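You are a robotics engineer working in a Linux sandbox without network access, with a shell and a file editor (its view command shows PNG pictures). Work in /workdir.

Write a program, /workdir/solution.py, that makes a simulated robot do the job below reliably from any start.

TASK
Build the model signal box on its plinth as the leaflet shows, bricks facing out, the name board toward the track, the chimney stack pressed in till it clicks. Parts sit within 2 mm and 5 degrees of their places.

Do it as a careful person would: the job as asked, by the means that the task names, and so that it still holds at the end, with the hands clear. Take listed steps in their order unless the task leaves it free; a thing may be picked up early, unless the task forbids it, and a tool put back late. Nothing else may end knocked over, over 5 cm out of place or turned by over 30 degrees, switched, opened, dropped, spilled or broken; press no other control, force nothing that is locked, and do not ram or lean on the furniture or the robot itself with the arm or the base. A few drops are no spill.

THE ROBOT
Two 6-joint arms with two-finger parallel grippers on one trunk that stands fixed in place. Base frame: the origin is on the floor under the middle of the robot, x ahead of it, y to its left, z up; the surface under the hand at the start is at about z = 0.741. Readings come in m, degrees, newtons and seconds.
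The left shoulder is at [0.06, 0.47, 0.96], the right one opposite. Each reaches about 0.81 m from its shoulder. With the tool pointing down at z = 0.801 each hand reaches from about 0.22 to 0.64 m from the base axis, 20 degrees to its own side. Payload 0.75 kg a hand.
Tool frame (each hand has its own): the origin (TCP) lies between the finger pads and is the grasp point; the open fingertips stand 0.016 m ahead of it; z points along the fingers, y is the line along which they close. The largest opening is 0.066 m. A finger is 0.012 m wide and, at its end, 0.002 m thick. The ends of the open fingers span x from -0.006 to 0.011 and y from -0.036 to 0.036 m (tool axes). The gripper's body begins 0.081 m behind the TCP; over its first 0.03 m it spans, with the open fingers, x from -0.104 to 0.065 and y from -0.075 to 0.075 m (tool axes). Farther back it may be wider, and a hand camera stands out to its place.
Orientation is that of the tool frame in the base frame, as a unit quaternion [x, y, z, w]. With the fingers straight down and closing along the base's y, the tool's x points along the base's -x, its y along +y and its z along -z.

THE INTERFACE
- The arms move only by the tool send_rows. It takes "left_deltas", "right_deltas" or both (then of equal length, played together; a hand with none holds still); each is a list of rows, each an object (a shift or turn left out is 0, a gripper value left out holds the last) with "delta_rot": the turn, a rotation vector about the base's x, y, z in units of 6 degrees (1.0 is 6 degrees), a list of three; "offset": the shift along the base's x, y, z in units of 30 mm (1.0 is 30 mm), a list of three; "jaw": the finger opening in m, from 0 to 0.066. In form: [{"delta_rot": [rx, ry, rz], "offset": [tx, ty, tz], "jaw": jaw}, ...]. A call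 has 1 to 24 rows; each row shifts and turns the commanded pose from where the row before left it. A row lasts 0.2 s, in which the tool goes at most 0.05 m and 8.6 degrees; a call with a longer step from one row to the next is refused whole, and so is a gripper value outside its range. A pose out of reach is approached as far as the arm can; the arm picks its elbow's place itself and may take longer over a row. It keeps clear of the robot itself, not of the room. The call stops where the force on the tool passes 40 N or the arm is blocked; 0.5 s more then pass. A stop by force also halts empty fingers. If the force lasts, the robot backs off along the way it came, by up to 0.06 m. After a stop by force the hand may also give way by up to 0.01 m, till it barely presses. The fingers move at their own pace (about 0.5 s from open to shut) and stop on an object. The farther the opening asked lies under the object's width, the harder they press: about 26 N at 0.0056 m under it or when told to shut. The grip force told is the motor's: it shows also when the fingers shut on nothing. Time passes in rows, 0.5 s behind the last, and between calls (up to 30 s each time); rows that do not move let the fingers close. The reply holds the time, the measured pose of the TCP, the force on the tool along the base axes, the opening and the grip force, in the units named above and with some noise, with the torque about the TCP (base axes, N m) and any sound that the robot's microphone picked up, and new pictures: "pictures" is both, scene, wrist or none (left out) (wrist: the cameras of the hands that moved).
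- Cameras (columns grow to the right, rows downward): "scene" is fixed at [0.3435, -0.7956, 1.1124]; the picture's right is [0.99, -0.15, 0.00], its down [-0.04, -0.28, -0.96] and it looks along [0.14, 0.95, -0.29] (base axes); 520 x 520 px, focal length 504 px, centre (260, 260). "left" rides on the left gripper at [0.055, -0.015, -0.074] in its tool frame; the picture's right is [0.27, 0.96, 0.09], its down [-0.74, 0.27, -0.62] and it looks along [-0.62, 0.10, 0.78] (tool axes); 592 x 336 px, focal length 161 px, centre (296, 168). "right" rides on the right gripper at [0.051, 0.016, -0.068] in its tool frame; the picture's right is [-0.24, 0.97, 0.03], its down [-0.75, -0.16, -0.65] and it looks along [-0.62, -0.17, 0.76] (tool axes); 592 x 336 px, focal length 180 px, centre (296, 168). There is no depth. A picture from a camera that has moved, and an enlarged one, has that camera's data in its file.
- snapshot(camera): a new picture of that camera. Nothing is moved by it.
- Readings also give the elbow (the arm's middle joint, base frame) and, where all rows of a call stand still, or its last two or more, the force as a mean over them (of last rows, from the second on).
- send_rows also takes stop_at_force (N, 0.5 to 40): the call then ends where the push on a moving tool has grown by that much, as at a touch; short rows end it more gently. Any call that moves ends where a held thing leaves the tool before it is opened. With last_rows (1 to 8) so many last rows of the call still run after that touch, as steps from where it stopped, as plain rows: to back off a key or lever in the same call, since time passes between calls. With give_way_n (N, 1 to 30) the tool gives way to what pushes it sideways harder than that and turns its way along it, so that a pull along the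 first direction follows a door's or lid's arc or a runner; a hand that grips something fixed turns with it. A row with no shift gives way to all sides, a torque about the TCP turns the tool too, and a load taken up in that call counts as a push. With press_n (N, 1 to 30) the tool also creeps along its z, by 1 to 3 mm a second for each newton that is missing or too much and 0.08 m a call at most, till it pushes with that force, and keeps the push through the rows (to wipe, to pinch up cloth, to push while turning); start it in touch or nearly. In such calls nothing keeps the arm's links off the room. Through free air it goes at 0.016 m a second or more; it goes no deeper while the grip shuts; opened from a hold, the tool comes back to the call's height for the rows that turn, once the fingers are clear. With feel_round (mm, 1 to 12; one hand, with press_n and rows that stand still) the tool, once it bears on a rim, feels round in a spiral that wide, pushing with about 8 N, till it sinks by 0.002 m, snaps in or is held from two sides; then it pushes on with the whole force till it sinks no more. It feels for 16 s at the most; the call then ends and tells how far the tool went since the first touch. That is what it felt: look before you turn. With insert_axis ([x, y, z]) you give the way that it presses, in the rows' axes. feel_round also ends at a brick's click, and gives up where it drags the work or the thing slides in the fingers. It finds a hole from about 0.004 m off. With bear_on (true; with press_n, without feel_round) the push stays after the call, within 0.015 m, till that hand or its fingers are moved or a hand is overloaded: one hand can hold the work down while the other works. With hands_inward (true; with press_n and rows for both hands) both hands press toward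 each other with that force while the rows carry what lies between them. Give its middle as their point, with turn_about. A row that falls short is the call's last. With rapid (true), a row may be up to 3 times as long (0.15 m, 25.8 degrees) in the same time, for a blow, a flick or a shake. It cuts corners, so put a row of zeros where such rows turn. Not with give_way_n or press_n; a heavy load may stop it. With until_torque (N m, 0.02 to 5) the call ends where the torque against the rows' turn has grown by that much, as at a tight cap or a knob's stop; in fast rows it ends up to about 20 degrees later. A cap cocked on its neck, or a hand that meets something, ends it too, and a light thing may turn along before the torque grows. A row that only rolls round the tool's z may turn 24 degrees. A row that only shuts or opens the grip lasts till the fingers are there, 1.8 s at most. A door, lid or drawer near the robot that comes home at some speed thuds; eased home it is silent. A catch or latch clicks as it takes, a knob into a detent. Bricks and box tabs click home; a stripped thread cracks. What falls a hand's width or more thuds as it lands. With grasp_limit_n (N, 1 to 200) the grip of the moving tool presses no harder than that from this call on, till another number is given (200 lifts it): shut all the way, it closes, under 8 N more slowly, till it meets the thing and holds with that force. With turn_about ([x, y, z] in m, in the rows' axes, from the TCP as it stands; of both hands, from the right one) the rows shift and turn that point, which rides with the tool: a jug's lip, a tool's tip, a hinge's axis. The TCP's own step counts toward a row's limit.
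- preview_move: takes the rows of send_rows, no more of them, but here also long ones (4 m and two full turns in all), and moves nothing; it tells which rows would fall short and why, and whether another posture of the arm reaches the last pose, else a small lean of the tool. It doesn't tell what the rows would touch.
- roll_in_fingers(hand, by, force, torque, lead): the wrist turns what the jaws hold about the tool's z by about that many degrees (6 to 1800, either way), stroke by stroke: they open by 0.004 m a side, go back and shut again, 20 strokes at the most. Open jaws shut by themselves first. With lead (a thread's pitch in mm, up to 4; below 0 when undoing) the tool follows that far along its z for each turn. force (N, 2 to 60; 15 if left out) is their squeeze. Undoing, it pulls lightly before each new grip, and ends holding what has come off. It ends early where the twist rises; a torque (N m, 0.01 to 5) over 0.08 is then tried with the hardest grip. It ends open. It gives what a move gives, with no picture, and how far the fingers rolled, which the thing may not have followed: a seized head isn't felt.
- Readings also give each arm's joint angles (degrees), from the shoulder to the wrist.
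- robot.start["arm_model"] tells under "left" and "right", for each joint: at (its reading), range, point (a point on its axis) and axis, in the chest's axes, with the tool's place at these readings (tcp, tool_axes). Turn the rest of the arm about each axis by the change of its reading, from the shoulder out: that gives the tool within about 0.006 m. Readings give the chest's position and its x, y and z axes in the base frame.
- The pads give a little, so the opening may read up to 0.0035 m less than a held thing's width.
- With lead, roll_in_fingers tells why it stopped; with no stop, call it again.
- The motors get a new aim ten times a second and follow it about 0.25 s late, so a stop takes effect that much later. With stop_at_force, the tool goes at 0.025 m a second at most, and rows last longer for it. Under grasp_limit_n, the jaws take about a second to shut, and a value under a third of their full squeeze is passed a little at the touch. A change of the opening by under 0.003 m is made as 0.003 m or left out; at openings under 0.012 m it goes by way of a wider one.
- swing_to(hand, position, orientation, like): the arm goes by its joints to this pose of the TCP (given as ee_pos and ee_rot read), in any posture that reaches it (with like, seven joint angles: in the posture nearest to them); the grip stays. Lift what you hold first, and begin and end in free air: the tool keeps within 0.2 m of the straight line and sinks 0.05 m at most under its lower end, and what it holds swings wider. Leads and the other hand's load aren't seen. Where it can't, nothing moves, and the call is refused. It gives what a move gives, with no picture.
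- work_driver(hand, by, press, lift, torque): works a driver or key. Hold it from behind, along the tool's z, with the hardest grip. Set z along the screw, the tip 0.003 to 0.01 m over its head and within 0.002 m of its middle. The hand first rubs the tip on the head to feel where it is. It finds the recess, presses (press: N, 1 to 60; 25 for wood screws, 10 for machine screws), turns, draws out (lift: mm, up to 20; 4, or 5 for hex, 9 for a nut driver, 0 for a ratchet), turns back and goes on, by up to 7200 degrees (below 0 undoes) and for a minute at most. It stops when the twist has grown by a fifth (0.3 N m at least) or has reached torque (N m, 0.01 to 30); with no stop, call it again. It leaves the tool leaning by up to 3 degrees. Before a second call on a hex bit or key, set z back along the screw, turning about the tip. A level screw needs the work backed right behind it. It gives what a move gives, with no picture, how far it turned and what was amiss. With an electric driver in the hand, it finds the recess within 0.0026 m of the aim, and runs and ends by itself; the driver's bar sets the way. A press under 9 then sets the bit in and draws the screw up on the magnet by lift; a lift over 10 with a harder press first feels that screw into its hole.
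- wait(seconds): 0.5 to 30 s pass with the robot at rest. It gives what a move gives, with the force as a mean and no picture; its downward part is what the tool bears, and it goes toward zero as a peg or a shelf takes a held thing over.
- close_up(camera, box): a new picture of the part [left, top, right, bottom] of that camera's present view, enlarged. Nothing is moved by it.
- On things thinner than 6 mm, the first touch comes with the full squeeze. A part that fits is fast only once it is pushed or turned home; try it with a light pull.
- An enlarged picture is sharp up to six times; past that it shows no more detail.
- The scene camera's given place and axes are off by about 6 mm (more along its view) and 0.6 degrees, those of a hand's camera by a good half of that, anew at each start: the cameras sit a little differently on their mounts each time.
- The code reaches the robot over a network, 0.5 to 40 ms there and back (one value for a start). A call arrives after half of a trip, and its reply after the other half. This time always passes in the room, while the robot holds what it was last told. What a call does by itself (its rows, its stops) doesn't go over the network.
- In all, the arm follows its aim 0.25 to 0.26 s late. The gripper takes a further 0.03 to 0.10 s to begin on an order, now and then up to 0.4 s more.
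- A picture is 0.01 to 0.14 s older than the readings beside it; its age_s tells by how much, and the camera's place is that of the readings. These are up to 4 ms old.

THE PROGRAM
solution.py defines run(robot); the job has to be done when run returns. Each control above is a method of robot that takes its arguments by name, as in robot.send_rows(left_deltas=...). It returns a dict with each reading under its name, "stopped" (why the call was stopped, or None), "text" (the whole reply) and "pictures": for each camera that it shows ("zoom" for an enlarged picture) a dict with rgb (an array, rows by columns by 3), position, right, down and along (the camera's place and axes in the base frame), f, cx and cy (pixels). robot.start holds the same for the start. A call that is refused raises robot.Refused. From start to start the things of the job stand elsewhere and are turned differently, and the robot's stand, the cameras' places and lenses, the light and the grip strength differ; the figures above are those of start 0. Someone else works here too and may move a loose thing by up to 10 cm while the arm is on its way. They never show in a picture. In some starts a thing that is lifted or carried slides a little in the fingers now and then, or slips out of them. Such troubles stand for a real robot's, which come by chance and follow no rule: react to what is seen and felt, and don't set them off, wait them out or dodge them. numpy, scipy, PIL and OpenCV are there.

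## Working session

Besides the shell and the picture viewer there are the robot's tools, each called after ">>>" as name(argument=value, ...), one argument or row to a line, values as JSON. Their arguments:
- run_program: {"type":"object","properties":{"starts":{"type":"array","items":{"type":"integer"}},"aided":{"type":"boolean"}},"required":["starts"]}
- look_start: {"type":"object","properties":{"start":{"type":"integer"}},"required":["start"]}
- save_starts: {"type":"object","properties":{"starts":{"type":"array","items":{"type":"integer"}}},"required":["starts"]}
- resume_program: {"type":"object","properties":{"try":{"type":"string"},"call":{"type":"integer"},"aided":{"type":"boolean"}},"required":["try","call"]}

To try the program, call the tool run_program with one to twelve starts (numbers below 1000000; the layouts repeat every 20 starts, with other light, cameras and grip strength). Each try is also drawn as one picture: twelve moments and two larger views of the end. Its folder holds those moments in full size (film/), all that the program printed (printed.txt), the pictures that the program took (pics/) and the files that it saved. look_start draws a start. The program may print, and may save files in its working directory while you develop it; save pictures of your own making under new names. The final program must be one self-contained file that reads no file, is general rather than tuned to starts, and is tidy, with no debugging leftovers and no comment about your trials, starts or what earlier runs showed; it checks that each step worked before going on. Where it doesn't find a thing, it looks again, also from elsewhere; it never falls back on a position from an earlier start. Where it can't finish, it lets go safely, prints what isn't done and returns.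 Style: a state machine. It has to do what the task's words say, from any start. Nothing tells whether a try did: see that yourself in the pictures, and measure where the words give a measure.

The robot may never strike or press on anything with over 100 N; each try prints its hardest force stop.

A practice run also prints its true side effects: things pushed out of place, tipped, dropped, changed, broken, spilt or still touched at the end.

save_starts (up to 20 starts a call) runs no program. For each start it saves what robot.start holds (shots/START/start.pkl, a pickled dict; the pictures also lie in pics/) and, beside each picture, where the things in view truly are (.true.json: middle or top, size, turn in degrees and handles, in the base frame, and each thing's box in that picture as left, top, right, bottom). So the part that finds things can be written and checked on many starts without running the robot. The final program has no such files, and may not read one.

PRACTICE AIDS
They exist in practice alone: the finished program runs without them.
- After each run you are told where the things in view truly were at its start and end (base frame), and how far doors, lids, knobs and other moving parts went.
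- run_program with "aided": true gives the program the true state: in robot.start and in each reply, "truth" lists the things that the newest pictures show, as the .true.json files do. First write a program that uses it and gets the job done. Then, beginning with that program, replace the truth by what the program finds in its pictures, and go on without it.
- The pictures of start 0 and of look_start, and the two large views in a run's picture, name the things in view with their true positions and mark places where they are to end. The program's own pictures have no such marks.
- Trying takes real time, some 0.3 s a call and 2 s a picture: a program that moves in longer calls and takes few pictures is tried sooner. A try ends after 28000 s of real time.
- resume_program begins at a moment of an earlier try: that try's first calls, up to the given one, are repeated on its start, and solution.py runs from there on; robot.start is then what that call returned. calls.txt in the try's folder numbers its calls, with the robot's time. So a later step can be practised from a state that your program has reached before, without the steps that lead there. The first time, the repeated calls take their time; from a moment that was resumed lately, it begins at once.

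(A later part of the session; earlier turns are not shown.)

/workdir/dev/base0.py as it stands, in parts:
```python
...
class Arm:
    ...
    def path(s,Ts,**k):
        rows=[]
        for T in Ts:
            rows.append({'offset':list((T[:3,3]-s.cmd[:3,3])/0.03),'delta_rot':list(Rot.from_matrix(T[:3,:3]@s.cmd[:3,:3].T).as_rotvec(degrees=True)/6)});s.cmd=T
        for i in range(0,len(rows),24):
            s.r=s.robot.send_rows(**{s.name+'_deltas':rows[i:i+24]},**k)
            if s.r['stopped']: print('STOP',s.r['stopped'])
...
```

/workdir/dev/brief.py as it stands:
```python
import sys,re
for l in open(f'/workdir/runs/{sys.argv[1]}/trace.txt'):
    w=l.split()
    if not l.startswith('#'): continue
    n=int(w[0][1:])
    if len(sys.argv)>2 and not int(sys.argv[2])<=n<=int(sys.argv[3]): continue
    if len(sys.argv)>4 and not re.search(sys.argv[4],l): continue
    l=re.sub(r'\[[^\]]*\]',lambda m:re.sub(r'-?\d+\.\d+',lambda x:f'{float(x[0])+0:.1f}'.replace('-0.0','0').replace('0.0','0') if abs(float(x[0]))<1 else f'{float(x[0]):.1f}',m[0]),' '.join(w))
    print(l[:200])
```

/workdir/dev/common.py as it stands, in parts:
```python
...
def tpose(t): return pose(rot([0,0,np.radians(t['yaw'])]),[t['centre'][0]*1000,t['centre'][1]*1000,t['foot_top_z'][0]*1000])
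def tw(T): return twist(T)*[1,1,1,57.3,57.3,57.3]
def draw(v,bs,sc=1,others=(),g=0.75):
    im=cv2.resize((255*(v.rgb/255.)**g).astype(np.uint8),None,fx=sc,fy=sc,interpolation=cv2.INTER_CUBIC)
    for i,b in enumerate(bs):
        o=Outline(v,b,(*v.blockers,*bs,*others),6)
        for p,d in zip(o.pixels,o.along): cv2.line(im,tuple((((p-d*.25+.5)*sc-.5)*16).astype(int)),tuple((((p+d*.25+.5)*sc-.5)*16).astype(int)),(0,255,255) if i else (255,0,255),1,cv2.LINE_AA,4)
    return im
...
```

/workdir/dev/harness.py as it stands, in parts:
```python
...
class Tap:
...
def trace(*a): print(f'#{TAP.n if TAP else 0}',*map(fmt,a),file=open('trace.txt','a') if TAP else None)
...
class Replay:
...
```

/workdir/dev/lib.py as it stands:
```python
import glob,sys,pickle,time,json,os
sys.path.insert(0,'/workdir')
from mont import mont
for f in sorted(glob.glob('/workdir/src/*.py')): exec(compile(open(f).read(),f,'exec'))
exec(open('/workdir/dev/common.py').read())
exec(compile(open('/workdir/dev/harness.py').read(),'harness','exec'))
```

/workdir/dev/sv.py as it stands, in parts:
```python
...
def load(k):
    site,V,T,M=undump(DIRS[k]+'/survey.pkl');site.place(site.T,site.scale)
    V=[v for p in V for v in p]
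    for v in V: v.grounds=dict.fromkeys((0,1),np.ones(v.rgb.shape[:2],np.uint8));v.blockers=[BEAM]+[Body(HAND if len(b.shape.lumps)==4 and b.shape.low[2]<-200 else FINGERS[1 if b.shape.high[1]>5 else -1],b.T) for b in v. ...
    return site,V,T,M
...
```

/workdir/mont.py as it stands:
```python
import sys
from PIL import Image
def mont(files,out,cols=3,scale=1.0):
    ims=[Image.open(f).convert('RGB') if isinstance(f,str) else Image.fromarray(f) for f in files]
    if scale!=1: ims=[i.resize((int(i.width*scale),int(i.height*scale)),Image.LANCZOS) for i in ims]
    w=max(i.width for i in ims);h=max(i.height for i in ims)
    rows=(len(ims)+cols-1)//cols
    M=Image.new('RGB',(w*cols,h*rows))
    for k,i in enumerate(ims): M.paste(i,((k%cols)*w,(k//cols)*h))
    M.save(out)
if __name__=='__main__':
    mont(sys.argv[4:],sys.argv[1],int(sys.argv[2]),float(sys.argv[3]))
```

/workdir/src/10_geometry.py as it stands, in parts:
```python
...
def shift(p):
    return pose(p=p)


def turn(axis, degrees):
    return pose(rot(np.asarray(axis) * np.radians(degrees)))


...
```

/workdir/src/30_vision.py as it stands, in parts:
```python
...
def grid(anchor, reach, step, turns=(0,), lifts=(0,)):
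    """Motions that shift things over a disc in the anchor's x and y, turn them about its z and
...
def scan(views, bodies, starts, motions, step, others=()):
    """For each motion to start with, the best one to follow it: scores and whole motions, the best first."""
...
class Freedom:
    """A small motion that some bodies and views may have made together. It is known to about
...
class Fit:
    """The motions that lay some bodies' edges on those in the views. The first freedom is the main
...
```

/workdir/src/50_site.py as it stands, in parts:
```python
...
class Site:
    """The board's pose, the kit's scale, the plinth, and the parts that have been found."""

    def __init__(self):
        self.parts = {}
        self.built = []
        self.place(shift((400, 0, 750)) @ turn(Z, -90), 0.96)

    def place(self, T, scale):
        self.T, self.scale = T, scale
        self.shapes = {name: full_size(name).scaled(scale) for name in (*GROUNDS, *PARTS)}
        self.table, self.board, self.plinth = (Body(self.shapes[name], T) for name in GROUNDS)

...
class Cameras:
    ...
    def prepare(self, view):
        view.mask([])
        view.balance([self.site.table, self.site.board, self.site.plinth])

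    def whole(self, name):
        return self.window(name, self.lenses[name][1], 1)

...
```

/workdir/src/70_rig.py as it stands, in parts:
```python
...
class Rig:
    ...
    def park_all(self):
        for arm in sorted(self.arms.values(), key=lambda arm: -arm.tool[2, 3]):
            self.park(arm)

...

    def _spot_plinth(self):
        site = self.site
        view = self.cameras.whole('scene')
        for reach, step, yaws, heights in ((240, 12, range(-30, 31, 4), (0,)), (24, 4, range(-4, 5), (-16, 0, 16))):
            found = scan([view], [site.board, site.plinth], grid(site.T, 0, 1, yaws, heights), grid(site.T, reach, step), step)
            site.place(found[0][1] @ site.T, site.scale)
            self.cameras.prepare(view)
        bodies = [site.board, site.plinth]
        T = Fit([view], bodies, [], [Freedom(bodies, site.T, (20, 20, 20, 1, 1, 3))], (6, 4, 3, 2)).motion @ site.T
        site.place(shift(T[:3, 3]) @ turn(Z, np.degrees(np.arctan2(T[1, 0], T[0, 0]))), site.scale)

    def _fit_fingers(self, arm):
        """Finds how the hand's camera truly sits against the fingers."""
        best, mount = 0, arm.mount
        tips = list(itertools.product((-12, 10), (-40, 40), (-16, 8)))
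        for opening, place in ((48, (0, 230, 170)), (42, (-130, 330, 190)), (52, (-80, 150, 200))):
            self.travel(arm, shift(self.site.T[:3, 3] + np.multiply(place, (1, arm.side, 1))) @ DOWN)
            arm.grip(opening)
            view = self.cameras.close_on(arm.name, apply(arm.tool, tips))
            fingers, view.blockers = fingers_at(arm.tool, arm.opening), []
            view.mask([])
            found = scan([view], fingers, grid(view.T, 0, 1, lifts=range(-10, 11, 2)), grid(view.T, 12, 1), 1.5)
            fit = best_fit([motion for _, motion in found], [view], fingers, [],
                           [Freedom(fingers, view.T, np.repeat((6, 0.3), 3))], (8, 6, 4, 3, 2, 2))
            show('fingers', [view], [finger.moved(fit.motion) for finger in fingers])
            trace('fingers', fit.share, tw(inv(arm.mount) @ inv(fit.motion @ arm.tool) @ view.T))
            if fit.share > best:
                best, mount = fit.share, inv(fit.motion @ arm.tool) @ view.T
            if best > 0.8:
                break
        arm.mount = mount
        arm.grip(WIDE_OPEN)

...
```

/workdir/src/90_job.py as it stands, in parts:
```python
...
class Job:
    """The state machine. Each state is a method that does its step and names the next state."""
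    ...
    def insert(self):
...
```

>>> run_program(
  starts=[77,48,50,51,52],
)

```text
start 77: the program ran to its end; ended at 3672 s after 1791 calls; force stops 0; side effects: none; picture: runs/026_start77/film.png
truly, at the start (base frame, m): two-window wall middle [0.507, 0.234, 0.766], turned -93.0 degrees; flue wall middle [0.454, 0.234, 0.766], turned -90.0 degrees; door wall middle [0.389, 0.264, 0.766], turned -86.0 degrees; one-window wall middle [0.378, 0.195, 0.766], turned -90.0 degrees; socketed floor middle [0.603, 0.149, 0.748], turned 80.0 degrees; lever frame middle [0.313, -0.132, 0.76], turned -8.0 degrees; model stove middle [0.627, -0.229, 0.739], turned -85.0 degrees; model desk middle [0.341, -0.223, 0.755], turned 113.0 degrees; glazed cabin middle [0.532, -0.121, 0.768], turned 19.0 degrees; slate roof middle [0.451, -0.175, 0.759], turned 116.0 degrees; green stair unit middle [0.542, -0.252, 0.772], turned -9.0 degrees; brick chimney stack middle [0.416, 0.188, 0.75], turned 138.0 degrees; signal box plinth middle [0.409, 0.005, 0.773], turned -90.0 degrees; signal box kit board middle [0.451, 0.005, 0.742], turned -90.0 degrees; blue plug middle [0.522, 0.422, 0.739], turned 90.0 degrees; green t-shirt middle [0.592, -0.504, 0.764], its own corners (two of the hem, then the upper outer ends) [[0.671, -0.5, 0.734], [0.599, -0.508, 0.734], [0.543, -0.406, 0.734], [0.646, -0.581, 0.734]], the middle of its top edge [0.508, -0.482, 0.738], 20% lying open
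truly, at the end (base frame, m): two-window wall middle [0.403, 0.031, 0.78], turned 90.0 degrees; flue wall middle [0.441, 0.031, 0.78], turned 90.0 degrees; door wall middle [0.422, 0.077, 0.78], turned -180.0 degrees; one-window wall middle [0.421, -0.016, 0.78], turned 0.0 degrees; socketed floor middle [0.422, 0.031, 0.806], turned -90.0 degrees; lever frame middle [0.413, 0.037, 0.824], turned -90.0 degrees; model stove middle [0.431, 0.062, 0.827], turned 0.0 degrees; model desk middle [0.432, 0.017, 0.82], turned -90.0 degrees; glazed cabin middle [0.423, 0.03, 0.832], turned -90.0 degrees; slate roof middle [0.423, 0.03, 0.866], turned -90.0 degrees; green stair unit middle [0.422, -0.044, 0.779], turned -90.0 degrees; brick chimney stack middle [0.433, 0.061, 0.893], turned 179.0 degrees
CARRY: TEST DROP
PICK: the fingers did not close on the two-window wall
CARRY: TEST DROP
CARRY: TEST DROP
CARRY: TEST DROP
CARRY: TEST DROP
CARRY: TEST DROP
The signal box is built.

start 48: the program ran to its end; ended at 3038 s after 1591 calls; force stops 0; side effects: none; picture: runs/026_start48/film.png
truly, at the start (base frame, m): two-window wall middle [0.55, 0.244, 0.782], turned -86.0 degrees; flue wall middle [0.465, 0.245, 0.782], turned -88.0 degrees; door wall middle [0.389, 0.281, 0.782], turned -88.0 degrees; one-window wall middle [0.405, 0.19, 0.782], turned -83.0 degrees; socketed floor middle [0.576, 0.305, 0.767], turned -84.0 degrees; lever frame middle [0.362, 0.142, 0.776], turned -92.0 degrees; model stove middle [0.305, -0.098, 0.768], turned -164.0 degrees; model desk middle [0.596, -0.064, 0.771], turned -121.0 degrees; glazed cabin middle [0.541, 0.06, 0.783], turned 118.0 degrees; slate roof middle [0.434, -0.188, 0.775], turned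 -41.0 degrees; green stair unit middle [0.528, -0.235, 0.787], turned 51.0 degrees; brick chimney stack middle [0.337, -0.002, 0.766], turned 73.0 degrees; signal box plinth middle [0.429, 0.02, 0.789], turned -88.0 degrees; signal box kit board middle [0.47, 0.021, 0.758], turned -88.0 degrees; blue plug middle [0.527, 0.44, 0.755], turned 92.0 degrees; red plug middle [0.603, 0.442, 0.755], turned 92.0 degrees
truly, at the end (base frame, m): two-window wall middle [0.422, 0.037, 0.795], turned -90.0 degrees; flue wall middle [0.46, 0.037, 0.795], turned 90.0 degrees; door wall middle [0.44, 0.083, 0.795], turned -180.0 degrees; one-window wall middle [0.441, -0.009, 0.795], turned 0.0 degrees; socketed floor middle [0.44, 0.037, 0.82], turned -89.0 degrees; lever frame middle [0.431, 0.043, 0.839], turned -89.0 degrees; model stove middle [0.448, 0.068, 0.841], turned -180.0 degrees; model desk middle [0.449, 0.024, 0.834], turned -89.0 degrees; glazed cabin middle [0.44, 0.037, 0.846], turned -89.0 degrees; slate roof middle [0.439, 0.037, 0.88], turned -89.0 degrees; green stair unit middle [0.441, -0.037, 0.795], turned -90.0 degrees; brick chimney stack middle [0.449, 0.068, 0.906], turned -89.0 degrees
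CARRY: TEST DROP
CARRY: TEST DROP
CARRY: TEST DROP
CARRY: TEST DROP
CARRY: TEST DROP
CARRY: TEST DROP
The signal box is built.

start 50: the program ran to its end; ended at 1116 s after 471 calls; force stops 0; side effects: none; picture: runs/026_start50/film.png
truly, at the start (base frame, m): two-window wall middle [0.483, 0.114, 0.779], turned -86.0 degrees; flue wall middle [0.434, 0.108, 0.779], turned -91.0 degrees; door wall middle [0.362, 0.146, 0.779], turned -91.0 degrees; one-window wall middle [0.336, 0.061, 0.779], turned -105.0 degrees; socketed floor middle [0.508, -0.079, 0.765], turned -167.0 degrees; lever frame middle [0.368, -0.389, 0.774], turned -53.0 degrees; model stove middle [0.386, -0.371, 0.776], turned 102.0 degrees; glazed cabin middle [0.539, -0.272, 0.78], turned 67.0 degrees; slate roof middle [0.376, -0.277, 0.773], turned -66.0 degrees; green stair unit middle [0.476, -0.388, 0.784], turned -42.0 degrees; brick chimney stack middle [0.591, -0.047, 0.753], turned -51.0 degrees; signal box plinth middle [0.388, -0.11, 0.786], turned -91.0 degrees; signal box kit board middle [0.428, -0.111, 0.756], turned -91.0 degrees; signal box leaflet middle [0.733, -0.067, 0.882], turned -88.0 degrees
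truly, at the end (base frame, m): two-window wall middle [0.483, 0.114, 0.779], turned -86.0 degrees; flue wall middle [0.434, 0.108, 0.779], turned -91.0 degrees; door wall middle [0.362, 0.146, 0.779], turned -91.0 degrees; one-window wall middle [0.336, 0.061, 0.779], turned -105.0 degrees; socketed floor middle [0.508, -0.079, 0.765], turned -167.0 degrees; lever frame middle [0.368, -0.389, 0.774], turned -53.0 degrees; model stove middle [0.386, -0.371, 0.776], turned 102.0 degrees; model desk middle [0.265, -0.315, 0.759], turned 59.0 degrees; glazed cabin middle [0.539, -0.272, 0.78], turned 67.0 degrees; slate roof middle [0.376, -0.277, 0.773], turned -66.0 degrees; green stair unit middle [0.476, -0.388, 0.784], turned -42.0 degrees; brick chimney stack middle [0.591, -0.047, 0.753], turned -51.0 degrees
CALIBRATE: the left camera does not find the plinth
CALIBRATE: the left camera does not find the plinth
CALIBRATE: the left camera does not find the plinth
CALIBRATE: the left camera does not find the plinth
CALIBRATE: the left camera does not find the plinth
CALIBRATE: the left camera does not find the plinth
CALIBRATE: the left camera does not find the plinth
CALIBRATE: the left camera does not find the plinth
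Not done: flue wall, two-window wall, one-window wall, door wall, floor, stairs, desk, stove, lever frame, cabin, roof, chimney

start 51: the program ran to its end; ended at 4778 s after 2321 calls; force stops 1, the hardest at 42 N; side effects: none; picture: runs/026_start51/film.png
truly, at the start (base frame, m): two-window wall middle [0.497, 0.103, 0.767], turned -92.0 degrees; flue wall middle [0.426, 0.092, 0.767], turned -92.0 degrees; door wall middle [0.351, 0.135, 0.767], turned -92.0 degrees; one-window wall middle [0.334, 0.066, 0.767], turned -87.0 degrees; socketed floor middle [0.536, -0.201, 0.751], turned 122.0 degrees; lever frame middle [0.543, -0.379, 0.76], turned -56.0 degrees; model stove middle [0.332, -0.252, 0.763], turned -64.0 degrees; model desk middle [0.524, -0.398, 0.755], turned -70.0 degrees; glazed cabin middle [0.505, -0.312, 0.768], turned 87.0 degrees; slate roof middle [0.391, -0.304, 0.759], turned -46.0 degrees; green stair unit middle [0.469, -0.398, 0.772], turned 119.0 degrees; brick chimney stack middle [0.289, -0.224, 0.75], turned 67.0 degrees; signal box plinth middle [0.372, -0.135, 0.774], turned -92.0 degrees; signal box kit board middle [0.414, -0.137, 0.742], turned -92.0 degrees; blue plug middle [0.502, 0.277, 0.739], turned 88.0 degrees; red plug middle [0.578, 0.274, 0.739], turned 88.0 degrees
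truly, at the end (base frame, m): two-window wall middle [0.374, -0.105, 0.78], turned -92.0 degrees; flue wall middle [0.413, -0.106, 0.78], turned 88.0 degrees; door wall middle [0.395, -0.058, 0.78], turned 178.0 degrees; one-window wall middle [0.391, -0.152, 0.78], turned -2.0 degrees; socketed floor middle [0.394, -0.105, 0.806], turned -92.0 degrees; lever frame middle [0.573, -0.377, 0.738], turned -79.0 degrees; model stove middle [0.334, -0.265, 0.764], turned -51.0 degrees; model desk middle [0.447, -0.265, 0.755], turned 8.0 degrees; glazed cabin middle [0.386, -0.266, 0.784], turned 170.0 degrees; slate roof middle [0.39, -0.307, 0.759], turned -46.0 degrees; green stair unit middle [0.39, -0.182, 0.779], turned -92.0 degrees; brick chimney stack middle [0.29, -0.223, 0.75], turned 67.0 degrees
CARRY: TEST DROP
CARRY: TEST DROP
PICK: the fingers did not close on the two-window wall
INSPECT: the two-window wall is not where it was
PICK: the left arm stopped: stopped in row 7 (left hand): the held thing left the tool; the commanded pose is now the measured one
PICK: the fingers did not close on the two-window wall
PICK: the door wall is no longer where it was
CARRY: TEST DROP
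CARRY: TEST DROP
INSERT: the desk does not go in
INSERT: the desk does not go in
INSERT: the desk does not go in
INSERT: the desk does not go in
INSERT: the desk does not go in
INSERT: the desk does not go in
SET_DOWN: the right arm stopped: stopped in row 9 (right hand): the force on the tool passed its limit at 42 N (the readings are from after the stop); the commanded pose is now the measured one
Not done: desk, stove, lever frame, cabin, roof, chimney

start 52: the program ran to its end; ended at 3419 s after 1731 calls; force stops 0; side effects: none; picture: runs/026_start52/film.png
truly, at the start (base frame, m): two-window wall middle [0.512, 0.227, 0.775], turned -90.0 degrees; flue wall middle [0.445, 0.227, 0.775], turned -90.0 degrees; door wall middle [0.372, 0.265, 0.775], turned -90.0 degrees; one-window wall middle [0.372, 0.19, 0.775], turned -90.0 degrees; socketed floor middle [0.522, 0.0, 0.76], turned 130.0 degrees; lever frame middle [0.313, -0.086, 0.769], turned 162.0 degrees; model stove middle [0.593, -0.267, 0.761], turned -44.0 degrees; model desk middle [0.274, -0.265, 0.754], turned 116.0 degrees; glazed cabin middle [0.562, -0.135, 0.776], turned -48.0 degrees; slate roof middle [0.407, -0.209, 0.768], turned 149.0 degrees; green stair unit middle [0.522, -0.234, 0.78], turned 21.0 degrees; brick chimney stack middle [0.325, 0.237, 0.759], turned -138.0 degrees; signal box plinth middle [0.402, 0.007, 0.782], turned -90.0 degrees; signal box kit board middle [0.443, 0.007, 0.752], turned -90.0 degrees; blue plug middle [0.513, 0.424, 0.749], turned 90.0 degrees
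truly, at the end (base frame, m): two-window wall middle [0.397, 0.023, 0.788], turned -89.0 degrees; flue wall middle [0.435, 0.024, 0.788], turned 91.0 degrees; door wall middle [0.415, 0.069, 0.788], turned -179.0 degrees; one-window wall middle [0.416, -0.021, 0.788], turned 1.0 degrees; socketed floor middle [0.416, 0.023, 0.813], turned -89.0 degrees; lever frame middle [0.407, 0.029, 0.831], turned -90.0 degrees; glazed cabin middle [0.416, 0.023, 0.838], turned -89.0 degrees; slate roof middle [0.416, 0.023, 0.872], turned -89.0 degrees; green stair unit middle [0.417, -0.049, 0.788], turned -89.0 degrees; brick chimney stack middle [0.425, 0.053, 0.897], turned -1.0 degrees
CARRY: TEST DROP
CARRY: TEST DROP
CARRY: TEST DROP
CARRY: TEST DROP
CARRY: TEST DROP
CARRY: TEST DROP
The signal box is built.
```

```bash
cd /workdir; python dev/brief.py 026_start50 0 70 "" | cut -c1-120 | head -24; cd dev; export OMP_NUM_THREADS=1; cat > t40.py <<'E'
from lib import *
import lib
ims=[]
for d in sys.argv[1:]:
    lib.TAP=Tap(Replay(d,0),0);lib.trace=lambda *a:None
    job=Job(lib.TAP);V=[]
    w=job.rig.cameras.whole
    job.rig.cameras.whole=lambda n:(V.append(w(n)),V[-1])[1]
    job.rig.park_all();t0=time.time();job.rig._spot_plinth();print(d,tw(job.site.T),round(time.time()-t0))
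    ims.append(draw(V[-1],[job.site.board,job.site.plinth]))
mont(ims[:2],'/tmp/a.png',2,1)
E
python t40.py 026_start50
```

```text
#0 STATE CALIBRATE flue wall t 1 cpu 1 MB 99
#0 DROPS one-window wall two-window wall desk lever frame cabin stairs
#8 fingers 0.92 [-0.1 2.4 -5.4 0.2 -0.3 -0.1]
#12 sight 0.22 [10.5 -38.3 0.7 2.4 2.1 -4.1]
#15 sight 0.19 [-28.3 -18.2 -17.2 3.0 6.9 -5.7]
#18 sight 0.17 [6.8 -12.0 -16.6 -2.0 3.9 0.4]
#22 sight 0.17 [-20.1 27.2 21.7 0.1 1.8 -1.6]
#25 sight 0.25 [59.7 22.9 4.8 -1.7 0 -2.3]
#28 sight 0.17 [-26.6 5.0 44.7 -1.0 -1.0 -0.5]
#31 sight 0.28 [-52.3 -16.6 -11.9 3.8 -0.2 -1.1]
#34 sight 0.19 [6.1 -44.5 -22.4 3.3 -1.5 0.3]
#37 sight 0.15 [-33.2 -15.1 9.7 2.4 0.1 1.9]
#40 sight 0.17 [-54.3 16.0 -6.5 -0.3 1.2 1.4]
#44 sight 0.33 [63.6 -34.9 -1.1 -1.8 -0.3 -0.7]
#47 sight 0.26 [-9.6 -1.4 48.3 0.6 3.0 3.4]
#50 sight 0.22 [-22.5 -34.5 -35.4 -0.7 -0.1 0.4]
#53 sight 0.14 [-53.2 -46.6 8.4 -2.4 -1.0 0]
#56 sight 0.13 [-30.1 -44.0 -11.9 0.8 -0.4 1.8]
#59 sight 0.29 [-12.6 -24.7 -25.9 5.7 -0.8 -0.3]
#59 TROUBLE the left camera does not find the plinth
#59 STATE RECOVER flue wall t 144 cpu 44 MB 509
#59 STATE CALIBRATE flue wall t 144 cpu 44 MB 509
#66 fingers 0.93 [0.2 0 0 0 -0.1 0]
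#70 sight 0.14 [-30.7 22.9 17.1 -0.7 0.9 -2.0]
026_start50 [ 185.38 -124.37  755.19   -0.     -0.    -90.93] 0
```

View /tmp/a.png

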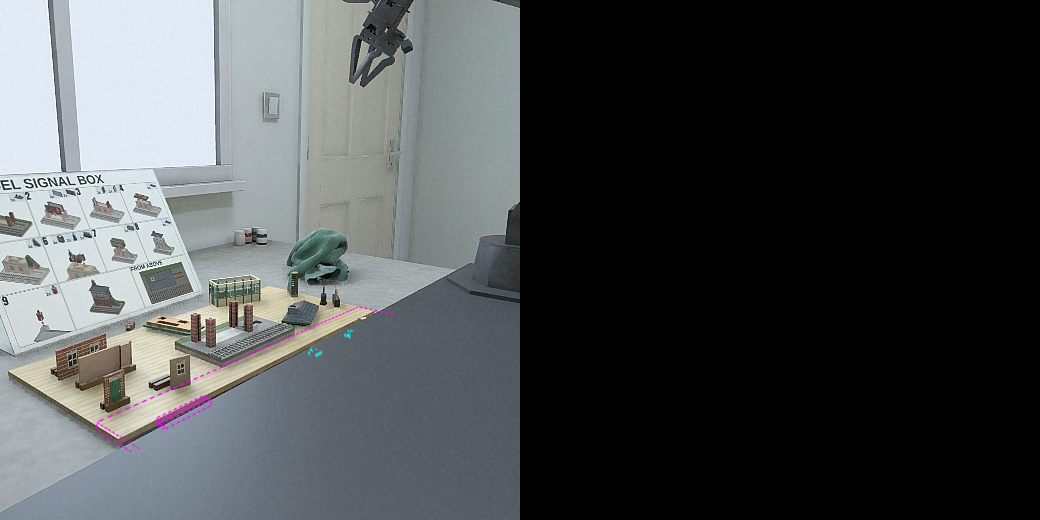

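```bash
cd /workdir; ls shots | tr '\n' ' '; cat dev/mk_scene.py | head -20
```

```text
0 1 10 11 12 13 14 15 16 17 18 19 2 3 4 5 6 7 8 9 from lib import *
import re
out={}
for d in sorted(os.listdir('/workdir/runs')):
    if int(d[:3])<17: continue
    try:
        l=[l for l in open(f'/workdir/runs/{d}/trace.txt') if ' scene ' in l][0];n=int(l.split()[0][1:])
        f=sorted(glob.glob(f'/workdir/runs/{d}/k*.pkl'))[0];job=undump(f)[0]
        start,log=read_log(d)
        pics=[r for (i,k,a,r) in log if n-1<=i<=n]
        out[d]=dict(T=job.site.T,scale=job.site.scale,given=camera_pose(start['pictures']['scene']),found=job.rig.cameras.scene_pose,pics=[r['pictures']['zoom'] for r in pics],line=l.strip())
        print(d,l.strip(),flush=True)
    except Exception as e: print(d,'skip',repr(e)[:60])
pickle.dump(out,open('scenes.pkl','wb'))
```

```bash
cd /workdir && cat > /tmp/e.py <<'E'
import sys
sys.path.insert(0,'/workdir/dev'); from ed import *
cut('src/70_rig.py','    def _spot_plinth','    def _fit_fingers','''    def _spot_plinth(self):
        """Finds roughly where the board and the plinth are, anywhere on the table."""
        site, options = self.site, []
        view = self.cameras.whole('scene')
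        view.blockers = []
        site.place(*Site.ROUGHLY)
        self.cameras.prepare(view)
        found = scan([view], [site.board, site.plinth], grid(site.T, 0, 1, range(-30, 31, 4)), grid(site.T, 240, 12), 12)
        for T in [motion @ site.T for _, motion in found[:4]]:
            site.place(T, site.scale)
            self.cameras.prepare(view)
            bodies = [site.board, site.plinth]
            start = scan([view], bodies, grid(T, 0, 1, range(-4, 5), (-16, 0, 16)), grid(T, 32, 4), 4)[0][1]
            fit = Fit([view], bodies, [], [Freedom(bodies, T, (20, 20, 20, 1, 1, 3))], (6, 4, 3, 2), start)
            options.append((fit.share, fit.motion @ T))
        _, T = max(options, key=lambda option: option[0])
        trace('spot', np.array([share for share, _ in options]))
        site.place(shift(T[:3, 3]) @ turn(Z, np.degrees(np.arctan2(T[1, 0], T[0, 0]))), site.scale)

''')
sub('src/50_site.py','''    def __init__(self):
        self.parts = {}
        self.built = []
        self.place(shift((400, 0, 750)) @ turn(Z, -90), 0.96)
''','''    ROUGHLY = shift((400, 0, 750)) @ turn(Z, -90), 0.96    # where the search for the plinth is centred

    def __init__(self):
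        self.parts = {}
        self.built = []
        self.place(*self.ROUGHLY)
''')
E
python /tmp/e.py; cd dev; export OMP_NUM_THREADS=1; cat > t40.py <<'E'
from lib import *
import lib
TR={k:[t for t in (lambda j:j if isinstance(j,list) else j['things'])(json.load(open(glob.glob(f'/workdir/shots/{k}/**/*scene.true.json',recursive=True)[0]))) if 'plinth' in t['name']][0] for k in range(20)}
class Fake:
    def __init__(s,st): s.start=st
    def close_up(s,**k): return {'pictures':{'zoom':s.start['pictures']['scene']}}
sh=[];lib.trace=lambda *a:sh.append(a[1])
def go(tag,k,job):
    job.rig._spot_plinth();e=tw(inv(tpose(TR[k%20]))@job.site.T);print(tag,e[[0,1,2,5]].round().astype(int),f'{sh[-1].max():.2f}',end=' | ')
for k in sorted(map(int,os.listdir('/workdir/shots'))): go(k,k,Job(Fake(pickle.load(open(f'/workdir/shots/{k}/start.pkl','rb')))))
for d in sorted(os.listdir('/workdir/runs')):
    if int(d[:3]) in(23,24,26):
        lib.TAP=Tap(Replay(d,0),0);job=Job(lib.TAP);job.rig.park_all();go(d[9:],int(d[9:]),job)
E
python t40.py; cd ..; python dev/brief.py 026_start77 290 620 "seek|inspect|=====|TROUBLE|closed|askew|carry|face|SEATED|meeting" | cut -c1-130
```

```text
0 [ 8 11 22  0] 0.65 | 1 [-17  10   0   0] 0.77 | 2 [11  6  3  0] 0.77 | 3 [11 -4 -1  0] 0.76 | 4 [-25  -4  13   0] 0.71 | 5 [ 11   6 -12   0] 0.75 | 6 [23 -3 13  0] 0.81 | 7 [-41 -11  17  -1] 0.71 | 8 [-6  7  0  0] 0.72 | 9 [-14  21  -5   0] 0.79 | 10 [ 10  19 -13   0] 0.88 | 11 [16 -4  4  0] 0.74 | 12 [ 25  15 -10   0] 0.74 | 13 [-2 12 -8  1] 0.75 | 14 [34 17 -1  1] 0.62 | 15 [-18  -5 -13   0] 0.73 | 16 [-4  3 -8  0] 0.85 | 17 [-4 12 19  0] 0.67 | 18 [ 37  15 -15   0] 0.78 | 19 [-19   7 -10   1] 0.71 | 22 [ 8  9 -6  1] 0.74 | 24 [-16   9  17   1] 0.69 | 25 [ 0 -3  6  0] 0.74 | 27 [14  7  7  1] 0.67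 | 37 [ 8 -3 13  0] 0.76 | 40 [24  3 21  0] 0.75 | 41 [40  1 -8 -1] 0.79 | 43 [ 1 -2 -6  0] 0.69 | 46 [ 7  2 -2  0] 0.63 | 49 [-15   9  -1   0] 0.73 | 57 [12 -4 -1  0] 0.66 | 48 [-13  21 -16   0] 0.68 | 50 [17 36 -3  1] 0.80 | 51 [ 2 -6 13  0] 0.71 | 52 [-23   9 -10   0] 0.66 | 77 [-15   1  12   0] 0.68 | #304 SEATED flue wall 0.81 0.49 [0.2 0.3 0.1 0.5 -0.1 0.4]
#327 seek floor floor 1.34 1.34 [-138.6 201.2 -10.0]
#327 seek door wall door wall 1.67 1.67 [-259.0 8.7 1.6]
#333 inspect two-window wall two-window wall 1.70 [2.9 -0.1 -0.1 -0.1 0 -0.1]
#333 ===== two-window wall left 0.69 lean 7.48 cant -0.73 [0.8 0 30.0]
#347 closed 2.70 3.30
#351 grip vs plan [1.8 -0.2 -1.5 0.8 0.5 0] askew 0.85 13.10
#353 TROUBLE TEST DROP
#377 seek two-window wall two-window wall 2.00 2.00 [-231.5 97.8 2.1]
#383 inspect two-window wall two-window wall 1.58 [-0.2 0.1 0.3 0.2 0.1 -0.1]
#383 ===== two-window wall left 19.63 lean 18.20 cant -11.68 [25.3 0.5 23.7]
#396 closed 0.00 46.34
#399 TROUBLE the fingers did not close on the two-window wall
#423 inspect two-window wall two-window wall 1.61 [-1.5 -0.9 12.9 -0.3 0.2 0.8]
#423 ===== two-window wall left 16.51 lean 7.48 cant 4.47 [-26.3 -4.0 23.2]
#437 closed 44.50 46.34
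#441 grip vs plan [-6.4 1.8 -1.2 -0.6 -0.1 1.4] askew 12.71 28.90
#446 face [1.1 1.2] 0.59
#448 carry Meeting 35.66
#457 meeting 0.62 [0.6 -0.5 2.3 0 0 0]
#462 closed 45.30 46.34
#471 carry Meeting 8.86
#480 meeting 0.66 [0.4 -0.9 -1.4 0 0 0]
#485 closed 2.40 3.30
#493 carry Way 0.45
#535 SEATED two-window wall 0.61 0.35 [-0.1 0.5 -1.3 0.3 -0.1 -0.3]
#560 inspect one-window wall one-window wall 1.36 [3.5 2.5 -0.6 2.6 -2.1 -1.4]
#560 ===== one-window wall left 2.13 lean 14.89 cant -0.17 [1.6 0 35.0]
#576 closed 2.40 3.30
#580 grip vs plan [0.5 -0.1 -1.8 0.2 0.3 0.3] askew 0.36 28.70
#582 carry Way 1.85
```

```bash
cd /workdir && ls && wc -l src/*.py && ls tries* 2>/dev/null | tail -20
```

```text
__pycache__
build.sh
dev
mont.py
pics
runs
shots
solution.py
src
start0
tab.py
    21 src/00_head.py
   259 src/10_geometry.py
   199 src/20_kit.py
   348 src/30_vision.py
   266 src/40_arm.py
   220 src/50_site.py
   283 src/60_plan.py
   226 src/70_rig.py
   143 src/72_search.py
   213 src/75_find.py
   315 src/80_hands.py
   165 src/90_job.py
  2658 total
```

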